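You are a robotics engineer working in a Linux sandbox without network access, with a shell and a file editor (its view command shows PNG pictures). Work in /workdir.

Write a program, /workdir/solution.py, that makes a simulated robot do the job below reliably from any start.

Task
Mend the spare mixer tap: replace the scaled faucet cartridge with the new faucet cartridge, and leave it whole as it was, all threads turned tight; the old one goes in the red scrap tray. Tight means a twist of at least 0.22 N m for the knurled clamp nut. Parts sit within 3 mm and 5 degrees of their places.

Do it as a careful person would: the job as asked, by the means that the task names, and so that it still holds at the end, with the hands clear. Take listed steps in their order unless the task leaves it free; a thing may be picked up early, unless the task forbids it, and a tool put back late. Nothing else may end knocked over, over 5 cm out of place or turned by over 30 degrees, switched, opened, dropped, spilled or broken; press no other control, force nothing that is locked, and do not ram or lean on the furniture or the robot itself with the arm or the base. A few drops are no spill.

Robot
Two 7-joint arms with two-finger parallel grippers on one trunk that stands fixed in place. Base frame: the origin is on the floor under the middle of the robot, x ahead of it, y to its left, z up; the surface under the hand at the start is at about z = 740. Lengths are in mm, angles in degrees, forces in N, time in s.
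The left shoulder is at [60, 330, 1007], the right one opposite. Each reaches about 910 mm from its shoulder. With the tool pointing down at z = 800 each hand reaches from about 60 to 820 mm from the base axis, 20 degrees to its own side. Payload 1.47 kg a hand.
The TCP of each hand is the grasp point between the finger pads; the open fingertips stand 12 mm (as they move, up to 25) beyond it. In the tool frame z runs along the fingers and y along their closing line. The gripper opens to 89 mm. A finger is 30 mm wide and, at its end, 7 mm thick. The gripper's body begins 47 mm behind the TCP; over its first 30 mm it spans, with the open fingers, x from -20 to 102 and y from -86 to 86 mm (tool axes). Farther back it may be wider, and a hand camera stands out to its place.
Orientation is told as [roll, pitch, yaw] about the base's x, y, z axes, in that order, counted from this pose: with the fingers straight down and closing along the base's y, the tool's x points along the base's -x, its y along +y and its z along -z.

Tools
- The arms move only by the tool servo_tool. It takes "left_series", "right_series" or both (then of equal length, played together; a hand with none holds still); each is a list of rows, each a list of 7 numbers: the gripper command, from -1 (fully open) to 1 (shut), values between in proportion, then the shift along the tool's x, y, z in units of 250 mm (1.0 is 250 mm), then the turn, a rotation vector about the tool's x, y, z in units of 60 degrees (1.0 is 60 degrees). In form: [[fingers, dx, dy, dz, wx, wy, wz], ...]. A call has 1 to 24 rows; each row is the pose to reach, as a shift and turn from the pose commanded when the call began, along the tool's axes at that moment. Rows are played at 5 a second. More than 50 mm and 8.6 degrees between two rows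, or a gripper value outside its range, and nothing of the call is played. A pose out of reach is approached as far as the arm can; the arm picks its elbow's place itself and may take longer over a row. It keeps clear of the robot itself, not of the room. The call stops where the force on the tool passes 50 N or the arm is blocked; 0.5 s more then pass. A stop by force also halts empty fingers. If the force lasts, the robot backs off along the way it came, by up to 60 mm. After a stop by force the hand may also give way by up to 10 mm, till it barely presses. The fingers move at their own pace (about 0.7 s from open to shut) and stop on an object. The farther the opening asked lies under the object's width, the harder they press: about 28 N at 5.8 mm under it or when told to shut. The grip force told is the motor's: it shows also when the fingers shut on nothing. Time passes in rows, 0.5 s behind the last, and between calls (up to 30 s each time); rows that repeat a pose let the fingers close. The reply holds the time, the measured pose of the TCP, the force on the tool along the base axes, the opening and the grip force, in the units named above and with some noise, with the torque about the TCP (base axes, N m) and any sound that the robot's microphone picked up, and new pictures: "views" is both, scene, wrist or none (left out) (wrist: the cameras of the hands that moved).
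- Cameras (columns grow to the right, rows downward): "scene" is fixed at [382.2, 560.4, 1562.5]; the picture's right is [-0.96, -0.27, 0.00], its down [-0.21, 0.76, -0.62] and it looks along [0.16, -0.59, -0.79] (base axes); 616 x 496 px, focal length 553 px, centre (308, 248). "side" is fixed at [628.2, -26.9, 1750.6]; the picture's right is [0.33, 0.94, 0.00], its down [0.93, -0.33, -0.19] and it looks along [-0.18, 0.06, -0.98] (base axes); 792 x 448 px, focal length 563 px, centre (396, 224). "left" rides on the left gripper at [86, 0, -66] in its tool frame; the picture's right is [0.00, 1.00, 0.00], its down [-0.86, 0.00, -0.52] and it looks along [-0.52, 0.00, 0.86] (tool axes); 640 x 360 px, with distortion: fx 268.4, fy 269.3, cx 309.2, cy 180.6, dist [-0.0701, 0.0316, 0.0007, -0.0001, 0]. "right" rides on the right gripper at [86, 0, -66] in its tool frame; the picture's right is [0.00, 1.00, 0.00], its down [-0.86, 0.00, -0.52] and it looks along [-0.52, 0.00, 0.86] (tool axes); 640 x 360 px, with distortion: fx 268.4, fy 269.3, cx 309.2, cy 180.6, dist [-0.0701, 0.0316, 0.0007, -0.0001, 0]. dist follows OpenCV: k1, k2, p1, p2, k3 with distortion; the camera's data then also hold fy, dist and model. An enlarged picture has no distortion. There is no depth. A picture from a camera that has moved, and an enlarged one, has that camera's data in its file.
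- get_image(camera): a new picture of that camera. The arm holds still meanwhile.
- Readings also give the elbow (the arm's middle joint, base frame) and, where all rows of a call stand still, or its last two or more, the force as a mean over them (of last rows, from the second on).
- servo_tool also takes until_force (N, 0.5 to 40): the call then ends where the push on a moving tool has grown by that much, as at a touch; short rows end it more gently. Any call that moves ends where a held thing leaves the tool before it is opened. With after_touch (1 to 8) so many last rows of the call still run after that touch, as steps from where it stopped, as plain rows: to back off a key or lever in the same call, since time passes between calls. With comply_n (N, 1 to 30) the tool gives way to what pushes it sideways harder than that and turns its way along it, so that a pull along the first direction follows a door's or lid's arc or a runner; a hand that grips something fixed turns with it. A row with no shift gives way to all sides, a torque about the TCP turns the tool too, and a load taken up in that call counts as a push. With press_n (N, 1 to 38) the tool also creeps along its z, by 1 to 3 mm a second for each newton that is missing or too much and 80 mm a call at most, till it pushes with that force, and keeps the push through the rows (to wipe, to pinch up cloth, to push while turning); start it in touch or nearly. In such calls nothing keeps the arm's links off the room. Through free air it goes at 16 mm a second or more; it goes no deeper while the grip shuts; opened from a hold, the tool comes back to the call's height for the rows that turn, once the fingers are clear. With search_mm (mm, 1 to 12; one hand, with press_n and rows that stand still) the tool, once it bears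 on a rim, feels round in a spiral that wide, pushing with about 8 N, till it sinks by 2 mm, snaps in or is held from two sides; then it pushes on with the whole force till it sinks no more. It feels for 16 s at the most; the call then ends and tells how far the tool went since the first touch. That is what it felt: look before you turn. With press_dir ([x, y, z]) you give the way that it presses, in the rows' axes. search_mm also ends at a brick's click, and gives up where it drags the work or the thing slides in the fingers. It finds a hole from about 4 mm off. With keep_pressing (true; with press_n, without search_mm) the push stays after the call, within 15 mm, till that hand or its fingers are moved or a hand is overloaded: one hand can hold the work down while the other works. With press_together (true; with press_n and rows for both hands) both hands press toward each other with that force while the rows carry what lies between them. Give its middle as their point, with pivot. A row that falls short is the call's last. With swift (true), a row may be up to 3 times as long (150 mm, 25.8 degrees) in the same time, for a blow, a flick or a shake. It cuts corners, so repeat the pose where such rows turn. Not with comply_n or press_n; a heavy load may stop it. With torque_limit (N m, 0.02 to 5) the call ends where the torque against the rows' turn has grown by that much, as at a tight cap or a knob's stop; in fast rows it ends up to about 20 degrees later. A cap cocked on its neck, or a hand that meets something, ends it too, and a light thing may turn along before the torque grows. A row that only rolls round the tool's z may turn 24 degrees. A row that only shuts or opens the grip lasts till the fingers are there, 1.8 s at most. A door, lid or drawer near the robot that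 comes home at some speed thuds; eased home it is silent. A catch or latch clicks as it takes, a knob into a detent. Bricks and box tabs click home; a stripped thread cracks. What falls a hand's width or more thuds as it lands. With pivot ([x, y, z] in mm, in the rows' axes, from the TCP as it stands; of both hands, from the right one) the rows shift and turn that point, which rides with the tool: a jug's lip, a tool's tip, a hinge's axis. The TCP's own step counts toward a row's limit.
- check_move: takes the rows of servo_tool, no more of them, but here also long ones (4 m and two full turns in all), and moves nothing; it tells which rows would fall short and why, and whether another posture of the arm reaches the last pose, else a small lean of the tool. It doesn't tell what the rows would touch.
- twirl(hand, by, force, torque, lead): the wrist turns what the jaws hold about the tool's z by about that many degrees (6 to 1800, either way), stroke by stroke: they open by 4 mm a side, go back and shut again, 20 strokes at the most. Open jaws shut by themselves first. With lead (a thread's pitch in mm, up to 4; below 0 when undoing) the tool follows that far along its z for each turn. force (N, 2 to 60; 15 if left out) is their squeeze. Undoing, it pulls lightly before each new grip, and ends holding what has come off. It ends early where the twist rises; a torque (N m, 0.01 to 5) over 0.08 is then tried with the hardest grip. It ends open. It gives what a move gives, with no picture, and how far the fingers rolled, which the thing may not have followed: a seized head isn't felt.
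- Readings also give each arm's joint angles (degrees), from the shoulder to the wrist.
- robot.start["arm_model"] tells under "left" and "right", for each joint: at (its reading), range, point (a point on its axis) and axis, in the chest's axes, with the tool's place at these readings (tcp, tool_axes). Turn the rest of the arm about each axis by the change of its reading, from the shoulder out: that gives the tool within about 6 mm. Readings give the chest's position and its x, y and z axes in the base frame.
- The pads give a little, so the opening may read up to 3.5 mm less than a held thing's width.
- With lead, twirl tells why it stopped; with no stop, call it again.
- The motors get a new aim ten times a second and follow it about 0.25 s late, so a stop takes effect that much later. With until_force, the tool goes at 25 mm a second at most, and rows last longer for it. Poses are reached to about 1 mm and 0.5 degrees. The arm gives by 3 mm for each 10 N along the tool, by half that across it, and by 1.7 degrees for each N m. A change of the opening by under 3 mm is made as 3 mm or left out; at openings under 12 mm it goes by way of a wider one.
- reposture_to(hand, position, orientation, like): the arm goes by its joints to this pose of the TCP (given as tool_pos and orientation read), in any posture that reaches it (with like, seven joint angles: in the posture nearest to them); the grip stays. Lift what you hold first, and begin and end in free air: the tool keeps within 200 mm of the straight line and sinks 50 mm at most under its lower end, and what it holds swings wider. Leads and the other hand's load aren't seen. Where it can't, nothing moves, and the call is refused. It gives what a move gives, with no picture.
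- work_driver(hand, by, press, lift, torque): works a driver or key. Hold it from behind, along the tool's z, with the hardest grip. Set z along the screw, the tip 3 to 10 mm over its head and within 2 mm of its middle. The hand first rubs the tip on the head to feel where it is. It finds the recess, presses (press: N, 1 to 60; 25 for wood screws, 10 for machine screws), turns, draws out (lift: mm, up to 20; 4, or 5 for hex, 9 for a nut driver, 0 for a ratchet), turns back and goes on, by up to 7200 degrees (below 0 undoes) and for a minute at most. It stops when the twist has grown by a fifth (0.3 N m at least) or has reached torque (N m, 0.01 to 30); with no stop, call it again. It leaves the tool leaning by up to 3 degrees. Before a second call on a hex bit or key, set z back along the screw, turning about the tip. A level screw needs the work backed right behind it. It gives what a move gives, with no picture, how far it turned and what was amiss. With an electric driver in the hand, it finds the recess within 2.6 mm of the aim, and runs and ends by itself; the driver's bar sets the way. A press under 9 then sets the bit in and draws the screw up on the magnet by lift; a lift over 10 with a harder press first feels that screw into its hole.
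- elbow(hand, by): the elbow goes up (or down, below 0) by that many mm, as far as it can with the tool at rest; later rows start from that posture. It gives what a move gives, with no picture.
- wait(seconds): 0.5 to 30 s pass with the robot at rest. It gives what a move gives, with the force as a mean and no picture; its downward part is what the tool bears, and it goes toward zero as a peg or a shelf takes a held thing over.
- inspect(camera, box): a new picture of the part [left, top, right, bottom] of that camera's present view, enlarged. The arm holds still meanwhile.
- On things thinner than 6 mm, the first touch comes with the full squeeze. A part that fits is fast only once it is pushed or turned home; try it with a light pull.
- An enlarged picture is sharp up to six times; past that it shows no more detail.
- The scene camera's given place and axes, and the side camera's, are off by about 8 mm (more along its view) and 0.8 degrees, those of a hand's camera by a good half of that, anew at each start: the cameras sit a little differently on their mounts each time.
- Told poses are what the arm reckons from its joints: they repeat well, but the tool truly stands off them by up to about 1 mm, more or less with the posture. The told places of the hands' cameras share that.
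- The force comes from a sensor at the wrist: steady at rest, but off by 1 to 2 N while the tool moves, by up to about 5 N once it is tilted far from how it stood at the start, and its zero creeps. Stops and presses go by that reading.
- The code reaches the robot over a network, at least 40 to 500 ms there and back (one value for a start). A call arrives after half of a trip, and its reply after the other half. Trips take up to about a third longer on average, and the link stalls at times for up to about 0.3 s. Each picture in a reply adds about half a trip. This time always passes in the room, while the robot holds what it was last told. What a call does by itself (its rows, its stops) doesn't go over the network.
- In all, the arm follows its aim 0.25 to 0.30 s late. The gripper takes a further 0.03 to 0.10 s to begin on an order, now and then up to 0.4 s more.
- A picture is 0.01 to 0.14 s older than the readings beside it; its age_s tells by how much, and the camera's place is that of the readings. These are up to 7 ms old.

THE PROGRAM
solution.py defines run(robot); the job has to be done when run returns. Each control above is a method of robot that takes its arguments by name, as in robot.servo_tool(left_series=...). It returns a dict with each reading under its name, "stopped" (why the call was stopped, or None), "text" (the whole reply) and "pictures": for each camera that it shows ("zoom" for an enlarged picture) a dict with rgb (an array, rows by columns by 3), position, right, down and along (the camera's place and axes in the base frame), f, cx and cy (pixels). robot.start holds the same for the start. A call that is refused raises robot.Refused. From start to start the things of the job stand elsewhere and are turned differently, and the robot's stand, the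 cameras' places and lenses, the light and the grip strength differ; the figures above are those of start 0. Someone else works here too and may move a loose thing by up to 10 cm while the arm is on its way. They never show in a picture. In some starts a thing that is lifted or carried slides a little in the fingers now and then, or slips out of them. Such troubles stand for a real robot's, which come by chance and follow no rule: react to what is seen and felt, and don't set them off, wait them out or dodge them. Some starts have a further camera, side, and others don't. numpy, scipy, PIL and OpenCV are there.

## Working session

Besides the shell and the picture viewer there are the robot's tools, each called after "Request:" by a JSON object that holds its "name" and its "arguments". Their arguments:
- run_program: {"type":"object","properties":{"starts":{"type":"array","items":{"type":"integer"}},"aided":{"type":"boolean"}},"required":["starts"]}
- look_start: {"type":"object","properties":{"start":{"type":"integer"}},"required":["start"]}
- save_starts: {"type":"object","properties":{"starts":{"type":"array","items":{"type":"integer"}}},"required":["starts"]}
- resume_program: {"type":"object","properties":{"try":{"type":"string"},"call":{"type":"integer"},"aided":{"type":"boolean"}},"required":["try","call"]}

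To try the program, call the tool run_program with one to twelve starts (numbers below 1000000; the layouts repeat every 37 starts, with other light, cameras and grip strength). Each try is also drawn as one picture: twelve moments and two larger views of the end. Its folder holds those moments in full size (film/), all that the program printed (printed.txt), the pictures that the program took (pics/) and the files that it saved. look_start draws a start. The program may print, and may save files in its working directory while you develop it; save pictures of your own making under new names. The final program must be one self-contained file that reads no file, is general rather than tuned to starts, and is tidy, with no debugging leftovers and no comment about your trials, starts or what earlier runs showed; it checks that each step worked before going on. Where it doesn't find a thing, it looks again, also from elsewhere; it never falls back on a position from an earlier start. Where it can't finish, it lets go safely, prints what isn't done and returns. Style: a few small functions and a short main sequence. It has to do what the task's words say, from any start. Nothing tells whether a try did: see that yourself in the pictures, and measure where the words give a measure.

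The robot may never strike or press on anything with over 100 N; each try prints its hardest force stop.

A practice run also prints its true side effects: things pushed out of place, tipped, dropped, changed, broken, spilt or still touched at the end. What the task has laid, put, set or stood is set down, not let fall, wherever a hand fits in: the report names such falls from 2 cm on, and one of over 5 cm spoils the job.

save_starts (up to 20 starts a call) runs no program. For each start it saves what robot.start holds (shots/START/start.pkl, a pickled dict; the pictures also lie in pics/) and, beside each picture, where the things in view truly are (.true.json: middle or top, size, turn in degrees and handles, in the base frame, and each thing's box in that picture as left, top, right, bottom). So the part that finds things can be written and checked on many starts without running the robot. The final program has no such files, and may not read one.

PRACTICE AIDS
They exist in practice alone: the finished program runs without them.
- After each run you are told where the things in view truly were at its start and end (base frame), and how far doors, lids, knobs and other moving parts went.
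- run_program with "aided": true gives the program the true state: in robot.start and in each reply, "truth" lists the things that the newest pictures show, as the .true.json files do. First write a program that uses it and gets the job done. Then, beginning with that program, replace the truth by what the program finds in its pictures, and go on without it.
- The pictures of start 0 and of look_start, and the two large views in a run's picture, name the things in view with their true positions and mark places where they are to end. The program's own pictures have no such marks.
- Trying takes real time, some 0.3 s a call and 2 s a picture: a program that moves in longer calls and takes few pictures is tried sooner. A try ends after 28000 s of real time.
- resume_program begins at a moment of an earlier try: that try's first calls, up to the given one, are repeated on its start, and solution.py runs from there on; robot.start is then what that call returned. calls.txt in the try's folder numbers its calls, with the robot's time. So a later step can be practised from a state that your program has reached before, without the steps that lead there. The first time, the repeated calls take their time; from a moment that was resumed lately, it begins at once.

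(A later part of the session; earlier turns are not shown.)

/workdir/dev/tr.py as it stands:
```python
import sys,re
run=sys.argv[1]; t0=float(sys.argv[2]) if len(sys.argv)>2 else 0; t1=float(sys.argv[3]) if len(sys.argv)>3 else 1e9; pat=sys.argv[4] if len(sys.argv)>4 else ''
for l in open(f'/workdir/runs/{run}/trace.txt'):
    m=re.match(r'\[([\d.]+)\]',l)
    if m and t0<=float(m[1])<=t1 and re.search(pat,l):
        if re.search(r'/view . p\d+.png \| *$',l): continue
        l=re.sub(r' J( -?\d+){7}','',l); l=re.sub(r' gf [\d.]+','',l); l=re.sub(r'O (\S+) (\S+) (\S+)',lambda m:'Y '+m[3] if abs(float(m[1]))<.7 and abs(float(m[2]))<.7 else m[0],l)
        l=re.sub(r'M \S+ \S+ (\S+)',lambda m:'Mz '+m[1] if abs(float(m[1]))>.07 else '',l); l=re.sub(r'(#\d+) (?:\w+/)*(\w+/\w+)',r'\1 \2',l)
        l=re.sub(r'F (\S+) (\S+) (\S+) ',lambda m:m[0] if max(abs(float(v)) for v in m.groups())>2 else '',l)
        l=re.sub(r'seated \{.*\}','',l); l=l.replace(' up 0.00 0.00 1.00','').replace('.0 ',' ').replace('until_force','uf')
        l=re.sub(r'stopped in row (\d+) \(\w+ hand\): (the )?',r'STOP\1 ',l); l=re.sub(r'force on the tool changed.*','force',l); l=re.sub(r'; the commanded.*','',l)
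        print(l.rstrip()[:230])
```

```bash
cd /workdir; python dev/tr.py 013_start15 560 680 'spot lever|verify|PRINT|lever:|push_clear/feel' | cut -c1-170 | head -24; echo; python dev/tr.py 013_start17 480 620 'spot lever|verify|PRINT|lever:|turned' | cut -c1-170 | head -16; echo; python dev/tr.py 013_start13 330 900 'spot (lever|nut)|verify|PRINT|(push_clear|hand_over).*(lever|nut):|turned' | cut -c1-170 | head -50
```

```text
[568.9]   > verify dome p45 505.4 -328.5 748 yaw -119.7
[613.7]   > spot lever True p48 557.8 -181.2 754 yaw -146.5 up -0.34 0.00 0.94 s0.76
[632.0] #339 push_clear/feel r 12 uf=5 P 514.8 -152.1 798.5 Y 90.3  gap 0 |
[636.2] #340 push_clear/feel r 18 uf=8 P 533.3 -219.6 798.9 Y 90.2  gap 0 |
[637.5] #341 push_clear/feel r 3 uf=8 P 530.6 -211.5 799.1 Y 90.3  gap 0 |
[637.5] PRINT fit lever: there was no room to take it
[646.4]   > spot lever True p50 557 -180.8 754 yaw -146 up -0.34 0.00 0.94 s0.76
[663.6] #351 push_clear/feel r 12 uf=5 P 513.9 -151.4 798.7 Y 90.4  gap 0 |
[667.9] #352 push_clear/feel r 18 uf=8 P 532.3 -219.1 799.2 Y 90.4  gap 0 |
[669.1] #353 push_clear/feel r 3 uf=8 P 529.6 -211.2 798.9 Y 90.4  gap 0 |
[669.1] PRINT fit lever: there was no room to take it
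[678.0]   > spot lever True p52 557.1 -181.2 754 yaw -146.5 up -0.34 0.00 0.94 s0.77

[584.7]   > verify dome p30 479.6 -285.3 748 yaw -113.8
[590.0]   > verify dome p31 478.3 -284.1 748 yaw -113.8

[332.7]   > verify nut p24 555.2 -365.6 748 yaw -124.0
[348.9] PRINT DROPPED nut on across .6
[348.9] PRINT fit nut: staged
[350.5]   > spot nut True p25 646.5 -256.8 764 yaw 0 up -0.00 0.00 -1.00 s0.58
[352.5]   > spot nut True p26 645.7 -257.1 764 yaw 0 up -0.00 0.00 -1.00 s0.54
[352.5] PRINT fit nut: there was no room to take it
[361.1]   > spot nut True p28 645.9 -256.6 764 yaw 0 up -0.00 0.00 -1.00 s0.43
[378.2] #198 push_clear/feel r 18 uf=8 P 670.4 -256.5 778.6 Y -179.7  gap 0 |  nut:708 -243 756 y-79 t180 lever:639 -286 760 y85 t177
[379.4] PRINT fit nut: there was no room to take it
[387.8]   > spot nut True p30 708.5 -244.8 764 yaw 0 up -0.00 0.00 -1.00 s0.60
[390.1]   > spot nut True p31 709.4 -245.7 764 yaw 0 up -0.00 0.00 -1.00 s0.64
[397.3]   > verify nut p32 706.9 -240.7 764 yaw 0 up -0.00 0.00 -1.00
[399.2] #212 turned_over/jaws r 1  P 709.8 -246.1 817.3 Y 90.1  gap 0 |
[401.9] #213 turned_over/feel r 10 uf=4 P 707.4 -239.5 781 Y 90.1  gap 0 |
[403.2] #214 turned_over/move r 3  P 709.1 -247.9 816.6 Y 90.1  gap 0 |
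[403.2]   > turned_over nut False 706.9 -240.7 764 yaw 0 up -0.00 0.00 -1.00
[408.9]   > verify nut p33 707.1 -241.1 764 yaw 0 up -0.00 0.00 -1.00
[413.4] #220 rise/move r 8  P 707.8 -240.9 969.4 Y 90.1  gap 48.9 |  nut:708 -243 953 y-79 t180
[418.8] #221 hand_over/unfold r 0  P 510.2 3.5 1050.1 Y 6.6  gap 48.9 |  nut:506 4 1034 y-163 t180
[424.3] #222 hand_over/move r 24  P 506.6 -4 1056.1 O 39.4 45.8 -41 Mz -0.10 gap 48.9 |  nut:504 12 1050 y150 t122
[427.8] #223 hand_over/move r 14  P 504.8 -9.2 1060 O -89.9 85.2 180 Mz -0.12 gap 48.9 |  nut:505 8 1063 y-177 t90
[446.8] #229 shut/jaws l 1  P 505.8 26 1062 O 90.1 -4.9 -179.9 F -1.2 -1.7 5.8  gap 48.9 |  nut:505 7 1062 y-178 t90
[447.9] #230 hand_over/shut l 2  P 505.8 25.9 1062.6 O 90.1 -4.9 -179.9 F -0.7 -1.2 4.4  gap 48.9 |  nut:505 7 1063 y-177 t90
[450.1] #232 open_for/jaws r 1  P 504.8 -9.2 1060.4 O -89 85 -179.2 Mz -0.13 gap 72.3 |  nut:505 7 1061 y-175 t90
[451.2] #233 hand_over/back_off r 2  P 504 -68.8 1059.6 O -88.6 84.9 -178.8 Mz -0.08 gap 72.3 |  nut:505 7 1062 y-175 t90
[489.9]   > spot nut True p34 579.5 92.4 748 yaw 0 s0.78
[500.2]   > spot nut True p35 581.5 92.9 748 yaw 0 s0.74
[504.0]   > verify nut p36 579.3 92.6 748 yaw 0.0
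[505.9] #255 turned_over/jaws r 1  P 581.7 93.2 818.1 Y 15.4  gap 0 |
[508.7] #256 turned_over/feel r 10 uf=4 P 579.6 92.7 788.6 Y 15.4  gap 0 |  STOP10 force
[509.9] #257 turned_over/move r 2  P 581.8 93.2 818.2 Y 15.4  gap 0 |
[509.9]   > turned_over nut False 579.3 92.6 748 yaw 0.0
[515.7]   > verify nut p37 578 92.4 748 yaw 0.0
[619.5]   > verify dome p41 659.1 -408.5 748 yaw -127.4
[622.9]   > verify dome p42 657.1 -406.5 748 yaw -127.4
[669.0]   > spot lever True p45 679.4 -291.8 754 yaw 174 up -0.34 0.00 0.94 s0.80
[677.1]   > verify lever p46 674.3 -289.8 754 yaw 174 up -0.34 0.00 0.94
[677.1]   > turned_over lever True 671.7 -289.5 774.7 yaw -6 up 0.05 0.00 -1.00
[682.9]   > verify lever p47 670.9 -294.1 774.7 yaw -8 up 0.05 0.00 -1.00
[687.5]   > verify lever p48 670.9 -295.1 774.7 yaw -8 up 0.05 0.00 -1.00
[691.8] #354 rise/move r 7  P 671.2 -293.3 969.2 Y -97.9  gap 34.5 |  lever:637 -285 940 y86 t177
[694.0] #355 hand_over/unfold r 0  P 509.5 3.7 1050.4 Y 6.4  gap 34.5 |  lever:510 -30 1021 y-170 t177
[699.5] #356 hand_over/move r 24  P 505.9 -8.2 1056.3 O 40.1 45.1 -42.8 Mz -0.09 gap 34.5 |  lever:476 10 1027 y140 t125
[703.0] #357 hand_over/move r 14  P 504.2 -15.2 1060.2 O -87.1 85.2 179.8 Mz -0.14 gap 34.5 |  lever:471 17 1066 y21 t91
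[704.0] #358 open_for/jaws l 1  P 300.3 421.2 1019.4 Y 44.9  gap 61.2 |  lever:471 17 1066 y23 t91
[714.5] #360 hand_over/move l 21  P 505 246.5 1059.5 O 89.5 -5.1 -179.9 F -0.3 -2.7 1.7  gap 61.2 |  lever:471 17 1066 y25 t91
[716.6] #361 hand_over/move l 7  P 505 76.8 1061 O 90.2 -4.8 -179.8 F -0.2 -2.6 1.5  gap 61.2 |  lever:471 16 1066 y26 t91
[719.9] #362 hand_over/feel l 13 uf=5 P 504.9 25.8 1060.1 O 90.2 -4.8 -179.8 F -0.4 -2.5 1.4  gap 61.2 |  lever:471 17 1066 y26 t91
[721.1] #363 shut/jaws l 1  P 505.7 26.5 1063.2 O 90.5 -4.6 -179.8 F -1.1 -1.8 6.5 Mz 0.08 gap 34.5 |  lever:472 16 1065 y32 t91
[723.3] #365 hand_over/shut l 2  P 505.4 26.4 1064.1 O 90.4 -4.6 -179.8 F -1.2 -1 4.9 Mz 0.08 gap 34.5 |  lever:472 16 1066 y31 t91
```

```bash
cd /workdir; python dev/tr.py 013_start13 723 900 'spot (lever|nut)|verify|PRINT|lever:|turned' | cut -c1-170 | head -30; echo; t=$(grep -m1 "DROPPED lever" runs/013_start17/trace.txt | tr -d '[' | cut -d. -f1); python dev/tr.py 013_start17 $((t-4)) $((t+50)) 'spot lever|verify|PRINT|lever:|turned|p0' | cut -c1-170 | head -14; echo; python dev/tr.py 013_start6 20 70 'spot lever|PRINT|lever:' | cut -c1-170 | head -12
```

```text
[723.3] #365 hand_over/shut l 2  P 505.4 26.4 1064.1 O 90.4 -4.6 -179.8 F -1.2 -1 4.9 Mz 0.08 gap 34.5 |  lever:472 16 1066 y31 t91
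[724.6] #366 open_for/jaws r 1  P 503.8 -14.4 1060.3 O -85.8 85 -179 Mz -0.14 gap 60.3 |  lever:471 15 1063 y21 t91
[740.8] #372 rise/move l 6  P 505 156.5 1061.6 O 90.2 -5 -179.8 F -0.4 -2.9 0.6  gap 34.5 |  lever:471 146 1063 y20 t91
[746.2] #373 rise/move l 24  P 505 155.7 1018.9 O 12.9 46.4 107.9  gap 34.5 |  lever:500 171 987 y-174 t48
[751.8] #374 rise/move l 24  P 504.8 156.5 975.1 O -5.3 1.8 19.2  gap 34.5 |  lever:538 165 964 y106 t5
[753.2] #375 rise/move l 4  P 505.2 156 970.1 Y 8.7  gap 34.5 |  lever:539 159 960 y96 t0
[754.8] #376 travel/move l 4  P 550.2 111.2 970.1 Y 7.3  gap 34.5 |  lever:584 113 960 y94 t1
[756.6] #377 travel/move l 5  P 550.7 110.8 848.7 O 0 19.9 7.4  gap 34.5 |  lever:579 112 828 y95 t20
[761.5] #378 put_down/feel l 22 uf=4 P 551.9 110.3 777.6 O 0 19.8 7.4  gap 34.5 |  lever:581 112 757 y95 t19 STOP21 force
[764.9]   > spot lever True p49 546.1 108.6 774.7 yaw -175.5 up 0.05 -0.00 -1.00 s0.78
[775.0]   > spot lever True p50 549.4 109.6 774.7 yaw -176.5 up 0.05 -0.00 -1.00 s0.78
[781.9]   > verify lever p51 544 102.9 774.7 yaw -174.5 up 0.05 -0.00 -1.00
[781.9]   > turned_over lever True 541.5 102.7 754 yaw 5.5 up -0.34 0.00 0.94
[802.8] #395 push_clear/feel r 18 uf=8 P 579.1 104.7 780.5 Y -179.9 F 2.4 -1.3 2.8  gap 0 |  lever:563 122 757 y96 t20
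[803.8] #396 push_clear/feel r 2 uf=8 P 583.5 101.9 778.4 Y -179.8  gap 0 |  lever:563 121 757 y96 t19
[803.8] PRINT fit lever: there was no room to take it
[805.9] #397 rise/move r 7  P 584.4 101 970.1 Y -179.9  gap 0 |  lever:563 120 757 y96 t20
[814.1]   > spot lever True p53 532.7 115.2 774.7 yaw -173.5 up 0.05 -0.00 -1.00 s0.74
[824.2]   > verify lever p54 531.3 112.2 774.7 yaw -173.3 up 0.05 -0.00 -1.00
[824.2]   > turned_over lever True 528.8 111.9 754 yaw 6.7 up -0.34 0.00 0.94
[845.3] #414 push_clear/feel r 18 uf=8 P 565 83.5 778.9 Y 179.9  gap 0 |  lever:548 63 757 y36 t20
[846.5] PRINT fit lever: there was no room to take it
[857.0]   > spot lever True p56 530 90.6 774.7 yaw 127.5 up 0.05 0.00 -1.00 s0.72
[867.0]   > verify lever p57 521.7 83.9 774.7 yaw 129.5 up 0.05 0.00 -1.00
[867.0]   > turned_over lever True 520.1 85.8 754 yaw -50.5 up -0.34 0.00 0.94
[873.9]   > verify lever p58 524.9 90.7 754 yaw -52 up -0.34 0.00 0.94
[878.5] PRINT fit lever: it is not where it was

[658.8] #305 travel/move r 7  P 599.5 -13.8 970.2 Y -12.8  gap 34.8 |  lever:566 -6 959 y-105 t1
[660.1] #306 travel/jaws r 1  P 599.6 -14.1 970 Y -12.8  gap 46.8 |  lever:526 -69 783 y25 t123 heard: thud
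[661.6] #307 travel/jaws r 1  P 599.5 -14.1 969.9 Y -12.8  gap 0 |  lever:507 -73 763 y75 t104
[661.6] PRINT DROPPED lever on across .8
[661.6] PRINT fit lever: staged
[663.3]   > spot lever True p37 470.4 -67.4 765.5 yaw -30.5 up 0.00 -1.00 0.00 s0.54
[668.5]   > spot lever True p38 534.1 -99.2 765.5 yaw 157 up 0.00 1.00 0.00 s0.53
[680.9] PRINT fit lever: it is not where it was
[692.0]   > spot lever True p41 532 -98.7 765.5 yaw 157 up 0.00 1.00 0.00 s0.56
[701.4] PRINT fit lever: it is not where it was

[58.8] #26 take_off/feel l 10 uf=25 P 658.8 30.4 955.4 Y -0.4  gap 35 |  lever:624 31 944 y-90 t0 heard: pop
[60.8] #27 rise/move l 2  P 658.6 29.9 970.9 Y -0.4  gap 35 |  lever:624 30 959 y-90 t1
[62.9] #28 travel/move l 5  P 602 112.8 970.8 Y -0.3  gap 35 |  lever:568 113 959 y-90 t1
[64.3] #29 travel/jaws l 1  P 602.2 112.5 970.9 Y -0.4  gap 46.7 |  lever:665 107 794 y-133 t154 heard: thud
[66.1] #30 travel/jaws l 1  P 602.1 112.5 970.7 Y -0.4  gap 0 |  lever:661 126 782 y131 t105
[66.1] PRINT DROPPED lever off across .45
[66.1] PRINT remove lever: staged
[67.7]   > spot lever False p7
```

```bash
cd /workdir && wc -l final.py && sed -n 1,420p final.py
```

```text
1042 final.py
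"""Mend the spare mixer tap: strip it, scrap the old cartridge, fit the new one and build the tap up again.

Things are found by fitting their coloured outlines to the hand cameras' pictures. The last millimetres are felt.
Lengths are in mm, angles in degrees, forces in N.
"""
import contextlib
import itertools
from collections import namedtuple

import cv2
import numpy as np
from numpy.linalg import norm
from scipy.spatial.transform import Rotation

MAT = 748.0         # height of the work mat
CLEAR = 970.0       # at this height the hand and its load pass over the tap
REACH = 688.0       # from the shoulder, at that height
TIGHT = 0.40        # N m for the clamp nut, well over the 0.22 asked
STROKE = 300.0      # one turn of the wrist
PLAY = 26.0         # the jaws open this much wider than a part
PITCH = 1.5         # of the nut's thread
UP = np.array([0.0, 0.0, 1.0])


class Miss(Exception):
    """A try has failed, and another may work."""


class Stuck(Exception):
    """The job cannot go on."""


# ---------------------------------------------------------------------------------------------- geometry

def wrap(angle):
    return (angle + 180) % 360 - 180


def turn(yaw, pitch=0.0, roll=0.0):
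    return Rotation.from_euler('ZYX', [yaw, pitch, roll], degrees=True).as_matrix()


class Pose(namedtuple('Pose', 'at axes')):
    """A frame. A thing's z runs up its axis and its x along the spout, the handle or the key lug.
    A hand's z runs up its fingers and its x toward its camera."""

    @property
    def yaw(self):
        return np.degrees(np.arctan2(self.axes[1, 0] - self.axes[0, 1], self.axes[0, 0] + self.axes[1, 1]))

    @property
    def lean(self):
        """What is left of its turn after the yaw, as a level rotation vector."""
        return Rotation.from_matrix(self.axes @ turn(-self.yaw)).as_rotvec(degrees=True)

    @property
    def upright(self):
        """The cosine of its tilt: 1 the right way up, 0 on its side, -1 upside down."""
        return self.axes[2, 2]

    def place(self, points):
        return np.asarray(points) @ self.axes.T + self.at

    def local(self, points):
        return (np.asarray(points) - self.at) @ self.axes

    def then(self, other):
        return Pose(self.place(other.at), self.axes @ other.axes)

    def seen_from(self, other):
        return Pose(other.local(self.at), other.axes.T @ self.axes)

    def moved(self, way, yaw=0.0):
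        return Pose(self.at + way, turn(yaw) @ self.axes)


def level(xy, z, yaw):
    return Pose(np.array([xy[0], xy[1], z], float), turn(yaw))


def axes_of(x, z):
    y = np.cross(z, x) / norm(np.cross(z, x))
    return np.column_stack([np.cross(y, z), y, z])


def apart(a, b):
    return norm(np.subtract(a[:2], b[:2]))


def box(x, y, z):
    return np.array(list(itertools.product(x, y, z)), float)


def rings(*circles):
    """Points of circles round the z axis, each given as (radius, height)."""
    angles = np.radians(np.arange(0, 360, 15))
    return np.array([(r * np.cos(a), r * np.sin(a), z) for r, z in circles for a in angles])


def slab(x, y, z, radius):
    """A box with rounded upright edges."""
    corners = box((x[0] + radius, x[1] - radius), (y[0] + radius, y[1] - radius), z)
    return (corners[:, None] + rings((radius, 0))[::2]).reshape(-1, 3)


def bar(*sections):
    """A bar along x through sections, each given as (x, half width, bottom, top)."""
    return np.vstack([box([x], (-w, w), (low, high)) for x, w, low, high in sections])


def cartridge(body, top):
    return [(body, rings((17.5, 0), (17.5, 36))), (top, rings((11.5, 36), (11.5, 50))), (top, box((-5, 5), (-5, 5), (50, 72)))]


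def fingertip(gap):
    """How far the fingertips stand beyond the TCP."""
    return np.interp(gap, [0, 22, 35, 47, 55, 70, 89], [24.5, 25.2, 24.8, 23.3, 22.1, 18.7, 12])


def fingers(gap):
    """Points of both fingers in the hand's frame."""
    tip, across = -fingertip(gap), np.linspace(-16, 16, 4)
    layers = ((tip, 8), (tip + 12, 12), (tip + 25, 16), (25, 32), (50, 50))
    finger = np.vstack([box(across, np.linspace(gap / 2, gap / 2 + thick, 3), [z]) for z, thick in layers])
    return [finger, finger * [1, -1, 1]]


GRIPPER_BODY = np.vstack([box(np.linspace(-20, 102, 9), np.linspace(-86, 86, 12), (47, 62)),
                          box(np.linspace(-40, 115, 11), np.linspace(-86, 86, 12), (77, 110, 145))])

# Each thing as convex pieces with their colours; later pieces cover earlier ones.
SHAPES = {
    'mat': [('mat', slab((-160, 160), (-390, 390), [0], 12))],
    'tap': [('wood', slab((-50, 99), (-94.5, 94.5), (0, 20), 8)), ('any', slab((-27, 27), (-77, 77), (20, 26), 22)),
            ('any', rings((29, 26), (29, 118))), ('any', box((0, 122), (-18, 18), (60, 115))),
            ('stack', rings((29, 118), (29, 140), (19, 168))), ('stack', box((0, 88), (-14, 14), (155, 173)))],
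    'tray': [('red', slab((-53, 53), (-53, 53), (4, 25), 12))],
    'lever': [('wall', rings((17.5, 0), (15, 19))), ('metal', bar((10, 10, 12, 22), (53, 8.5, 19, 26))),
              ('metal', bar((53, 8.5, 19, 26), (83, 10, 25, 31))), ('metal', rings((15, 20), (12, 26)) - [2, 0, 0])],
    'dome': [('wall', rings((27, 0), (27, 16))), ('metal', rings((27, 17), (24.5, 27), (15, 33))), ('hole', rings((11.5, 33)))],
    'nut': [('brass', rings((23.2, 0), (23.2, 16))), ('hole', rings((10.5, 15.5)))],
    'old': cartridge('khaki', 'khaki'),
    'new': cartridge('blue', 'white'),
}
LUG = box((17, 21), (-2.5, 2.5), (24, 31.5))

# width: between the jaws. grip: the TCP over the part's foot. turns: the ways the jaws can lie.
# foot: how much of it one hand may cover and leave its top to the other. height: its top over its foot.
# tips: the opening at which the fingertips feel that top. seat: its foot over the mat when on the tap.
# proud: how far it stands over its seat until it is pressed or screwed home. perch: how far, when it rests on a rim.
Part = namedtuple('Part', 'width grip turns foot height tips seat proud perch')
PARTS = {
    'lever': Part(35, 26.5, (0, 180), 10, 26, 0, 142, 1, 10),
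    'dome': Part(54, 24.5, range(0, 360, 15), 21, 33, 24, 104, 1, 17),
    'nut': Part(47, 25, range(0, 360, 15), 14.5, 16, 34, 107, 4.5, 14),
    'old': Part(10, 77.5, range(0, 360, 90), 31, 72, 0, 84, 0, 34),
    'new': Part(10, 77.5, range(0, 360, 90), 31, 72, 0, 84, 0, 34),
}
# The ways a thing can lie, as (pitch, roll); the first is the right way up.
RESTS = {'mat': [(0, 0)], 'tap': [(0, 0)], 'tray': [(0, 0)], 'lever': [(20, 0), (183, 0), (0, 90), (0, -90)],
         'dome': [(0, 0), (180, 0), (90, 0)], 'nut': [(0, 0), (180, 0), (90, 0)],
         'old': [(0, 0), (90, 0)], 'new': [(0, 0), (90, 0)]}


def points_of(name):
    return np.vstack([piece for _, piece in SHAPES[name]])


def pieces_of(name, pose):
    return [(colour, pose.place(piece)) for colour, piece in SHAPES[name]]


def middle_of(name):
    points = points_of(name)
    return (points.min(0) + points.max(0)) / 2 * [1, 1, name in PARTS]


def resting(name, xy, floor, axes):
    """The pose of a thing that lies on a level floor with its middle over xy."""
    middle = axes @ middle_of(name)
    lowest = (points_of(name) @ axes[2]).min() * (name in PARTS)
    return Pose(np.array([xy[0] - middle[0], xy[1] - middle[1], floor - lowest]), axes)


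# ------------------------------------------------------------------------------------------------ vision

# Each colour as a band of log(red / blue), counted from the mat's value. Shadows leave this ratio as it is.
BANDS = {'mat': (-0.15, 0.15), 'metal': (0.2, 0.68), 'wood': (0.45, 1.35), 'brass': (1.0, 9), 'blue': (-9, -0.25),
         'white': (0.12, 0.6), 'khaki': (0.25, 1.3), 'hole': (-9, 0.22), 'wall': (0.15, 1.2)}
# The least score at which a thing counts as found.
FOUND = {'mat': 0.4, 'tap': 0.62, 'tray': 0.5, 'lever': 0.52, 'dome': 0.48, 'nut': 0.4, 'old': 0.65, 'new': 0.4}


class View:
    """A picture as maps that tell, from -1 to 1, how well each pixel has each colour."""

    def __init__(self, picture, shift=0.0, tint=(0.0, 0.0)):
        lens = np.array([[picture['f'], 0, picture['cx']], [0, picture['fy'], picture['cy']], [0, 0, 1]])
        self.rgb = cv2.undistort(picture['rgb'], lens, np.array(picture['dist']))
        self.origin, self.focal = np.array(picture['position']) + shift, picture['f']
        self.matrix = lens @ np.array([picture['right'], picture['down'], picture['along']])
        logs = np.log(cv2.GaussianBlur(self.rgb.astype(np.float32), (0, 0), 0.8) + 6)
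        self.warmth = logs[..., 0] - logs[..., 2] - tint[0]
        self.redness = logs[..., 0] - logs[..., 1] - tint[1]
        red, glare = np.clip((self.redness - 0.8) / 0.1, -1, 1), np.clip((logs[..., 0] - 5.44) / 0.06, -1, 1)
        self.maps = {colour: np.clip(np.minimum(self.warmth - low, high - self.warmth) / 0.08, -1, -red)
                     for colour, (low, high) in BANDS.items()}
        self.maps.update({shiny: np.maximum(self.maps[shiny], np.minimum(glare, -red)) for shiny in ('metal', 'brass', 'white')})
        self.maps.update(dict.fromkeys(('any', 'stack'), red * np.nan))
        self.maps.update(red=red, wall=np.clip(self.maps['wall'], 0, 0.5), mat=np.maximum(self.maps['mat'], red))
        self.glaring, self.seen = glare > -1, np.ones_like(red)

    def project(self, points):
        rays = (np.asarray(points) - self.origin) @ self.matrix.T
        return rays[..., :2] / np.maximum(rays[..., 2:], 5)

    def scale(self, point):
        """Pixels for each mm at a point."""
        return self.focal / norm(point - self.origin)

    def mask(self, points, margin=0, corner=(0, 0), shape=None):
        mask = np.zeros(shape or self.seen.shape, np.uint8)
        outline = cv2.convexHull(np.round((self.project(points) - corner) * 16).astype(np.int32))
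        cv2.fillConvexPoly(mask, outline, 1, shift=4)
        if margin:
            cv2.polylines(mask, [outline], True, 1, 2 * margin, shift=4)
        return mask > 0

    def hide(self, points):
        self.seen[self.mask(points, 2)] = 0

    def match(self, pieces, rim=3.0):
        """How well coloured pieces, and a rim of other colour round them, agree with the picture: from -1 to 1."""
        points = np.vstack([piece for _, piece in pieces])
        pixels, margin = self.project(points), max(2, round(rim * self.scale(points.mean(0))))
        low = np.maximum(pixels.min(0) - margin, 0).astype(int)
        high = np.minimum(pixels.max(0) + margin + 2, self.seen.shape[::-1]).astype(int)
        if (high - low).min() < 4:
            return -1.0
        window = np.s_[low[1]:high[1], low[0]:high[0]]
        agreement = np.full(self.seen[window].shape, np.nan, np.float32)
        for sign, grown in ((-1, margin), (1, 0)):
            for colour, piece in pieces:
                np.copyto(agreement, sign * self.maps[colour][window], where=self.mask(piece, grown, low, agreement.shape))
        in_picture = min(1, 2 * np.prod(high - low) / np.prod(np.ptp(pixels, axis=0) + 2 * margin))
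        return float(np.nansum(agreement * self.seen[window]) / max(1, np.isfinite(agreement).sum()) * in_picture)


def climb(score, steps, start=(0, 0, 0)):
    """Pattern search for the highest score. Gives the place and the score."""
    best, top = np.array(start, float), score(start)
    ways = [sign * way for way in np.diag(steps) if way.any() for sign in (1, -1)]
    for size in 0.5 ** np.arange(6):
        gained = True
        while gained:
            gained = False
            for way in ways:
                value = score(best + size * way)
                if value > top:
                    best, top, gained = best + size * way, value, True
    return best, top


def best_of(fits):
    return max(fits, key=lambda fit: fit[1], default=(None, -1))


def is_round(name, axes):
    return name in ('nut', 'dome', 'new') and abs(axes[2, 2]) > 0.9


def refine(view, name, pose, step=2.0):
    """Slide and turn a pose till it fits the picture best. Gives the pose and its score."""
    arm = pose.axes @ middle_of(name)

    def tried(change):
        return pose.moved([change[0], change[1], 0] + arm - turn(change[2]) @ arm, change[2])
    steps = [step, step, 0 if is_round(name, pose.axes) else min(8, 4 * step)]
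    change, score = climb(lambda change: view.match(pieces_of(name, tried(change))), steps)
    return tried(change), score


def search(view, name, floor, rests):
    """Try a thing, in some ways to lie, wherever the picture shows its colour. Gives the best pose and its score."""
    step = {'mat': 80, 'tap': 30, 'tray': 25}.get(name, 12)
    colour = next(colour for colour, _ in SHAPES[name] if colour != 'wall')
    shown, height, places = view.maps[colour] * view.seen > 0, middle_of(name)[2], []
    for xy in box(np.arange(300, 850, step), np.arange(-600, 500, step), [0])[:, :2]:
        if floor(xy):
            middle = np.array([*xy, floor(xy) + height])
            (u, v), r = view.project(middle).astype(int), int(1.4 * step * view.scale(middle)) + 1
            if shown[max(v - r, 0):max(v + r, 0), max(u - r, 0):max(u + r, 0)].sum() > r * r / 2:
                places.append(xy)
    fits = []
    for rest in rests:
        yaws = [0] if is_round(name, turn(0, *rest)) else range(0, 360, 20)
        rough = []
        for axes in [turn(yaw, *rest) for yaw in yaws]:
            poses = [resting(name, xy, floor(xy), axes) for xy in places]
            rough += sorted(((view.match(pieces_of(name, pose), step / 3), pose) for pose in poses), key=lambda fit: -fit[0])[:2]
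        fits += [refine(view, name, pose, step / 3) for _, pose in sorted(rough, key=lambda fit: -fit[0])[:8]]
    return best_of(fits)


def mat_tint(view):
    """The colour of the mat, which is the coolest large surface on the table."""
    pixels = view.project(box(range(330, 820, 10), range(-600, 450, 10), [MAT])).astype(int)
    u, v = pixels[((pixels > 0) & (pixels < view.seen.shape[::-1])).all(1)].T
    mat = abs(view.warmth[v, u] - np.percentile(view.warmth[v, u], 20)) < 0.1
    return np.median(view.warmth[v, u][mat]), np.median(view.redness[v, u][mat])


def camera_shift(view, pose):
    """How far a hand's camera sits from its told place, from where the wide open fingertips show."""
    light = view.rgb.max(2).astype(np.float32)
    black, bright = np.percentile(light[-len(light) // 5:], 15), np.percentile(light, 60)
    view.maps['dark'] = np.clip(1 - 2.5 * (light - black) / (bright - black), -1, 1)
    tips = [[('any', box((-19, 19), (side * 41, side * 56), (2, 10))), ('dark', box((-15, 15), (side * 44.45, side * 51.45), (-12, 2)))]
            for side in (1, -1)]

    def score(shift):
        return sum(view.match([(colour, pose.place(piece - shift)) for colour, piece in tip], 2.5) for tip in tips)
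    starts = sorted(box(*[range(-15, 16, 5)] * 3), key=score)[-8:]
    return best_of(climb(score, [2, 2, 2], start) for start in starts)[0]


# ------------------------------------------------------------------------------------------------ motion

class Hand:
    """An arm with its gripper and its camera. load names the part that it holds, and grasp is its pose on that part."""

    def __init__(self, robot, side):
        self.robot, self.side, self.sign = robot, side, 1 if side == 'left' else -1
        self.shoulder = np.array([60.0, 330.0 * self.sign])
        self.load = self.grasp = self.other = None
        self.opening, self.width, self.heard, self.cramped = 89, 0, '', False
        self.read(robot.start)
        plain = View(robot.start['pictures'][side])
        self.tint, self.camera = mat_tint(plain), camera_shift(plain, self.pose)
        self.first_view = self.view(robot.start)

    def read(self, reply):
        roll, pitch, yaw = reply[self.side + '_orientation']
        self.pose = Pose(np.array(reply[self.side + '_tool_pos'], float), turn(yaw + 180, -pitch, -roll))
        self.force, self.twist = np.array(reply[self.side + '_force']), reply[self.side + '_moment'][2]
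        self.gap, self.joints = reply[self.side + '_finger_gap'], reply[self.side + '_joint angles']
        self.heard += ''.join(line for line in reply.get('text', '').splitlines() if 'heard' in line)

    def view(self, reply=None):
        """A picture from the hand's camera, less what the fingers and their load cover."""
        reply = reply or self.robot.get_image(camera=self.side)
        view = View(reply['pictures'][self.side], self.pose.axes @ self.camera, self.tint)
        for points in fingers(self.gap):
            view.hide(self.pose.place(points))
        if self.load:
            view.hide(self.pose.place(self.grasp.local(points_of(self.load))))
        return view

    def bearing(self, at):
        return np.degrees(np.arctan2(at[1] - self.shoulder[1], at[0] - self.shoulder[0]))

    def wrist(self, pose):
        return wrap(pose.yaw - self.bearing(pose.at))

    def reaches(self, pose):
        centre = pose.place(247 * UP)
        return abs(self.wrist(pose)) < 170 and np.hypot(apart(centre, self.shoulder) - 76, centre[2] - 1007) < 636

    def over(self, at, yaw=None):
        """The highest pose of use over a place. Unless a yaw is asked, the camera is on the shoulder's side."""
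        height = 760 + np.sqrt(max(646 ** 2 - (apart(at, self.shoulder) - 76) ** 2, 0))
        return level(at, min(height, CLEAR), self.bearing(at) - 150 * self.sign if yaw is None else yaw)

    def play(self, rows, **options):
        """Run rows of shifts and turns in the hand's frame. Gives why the call stopped, if it did."""
        rows = np.array(rows, float) / [250, -250, -250, 60, -60, -60]
        series = [[1 - self.opening / 44.5, *row] for row in rows.tolist()]
        reply = self.robot.servo_tool(**{self.side + '_series': series}, **options)
        self.read(reply)
        stopped = reply['stopped'] or ''
        if self.load and (self.gap < self.width - 4 or 'left the tool' in stopped):
            self.load = None
            raise Miss('the fingers are empty')
        return '' if 'left the tool' in stopped else stopped

    def jaws(self, opening):
        if opening != self.opening:
            self.opening = opening
            self.play([[0] * 6])

    def open_for(self, width):
        self.width = width
        self.jaws(width + PLAY)

    def shut(self, name):
        """Shut on a part, and give way to it if it pushes from the side."""
        free = self.force
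        self.jaws(0)
        if abs(self.gap - self.width) > 4.5:
            self.let_go()
            raise Miss('the grip is not right')
        self.load = name
        for _ in range(2):
            push = (self.force - free) @ self.pose.axes[:, 1]
            if abs(push) > 2:
                self.play([[0, 0.25 * push, 0, 0, 0, 0]] * 2)

    def let_go(self):
        self.load = None
        self.open_for(self.width)

    def back_off(self, by):
        self.play([[0, 0, by * share, 0, 0, 0] for share in (0.5, 1)])

    def laying(self, at, floor):
        """The pose in which the load is set down at a place."""
        tipped = turn(0, *RESTS[self.load][0]) if self.grasp.upright > 0.8 else np.eye(3)
        return resting(self.load, at, floor, self.over(at).axes @ self.grasp.axes.T @ tipped)

    def press(self, force, rows=10, **options):
```

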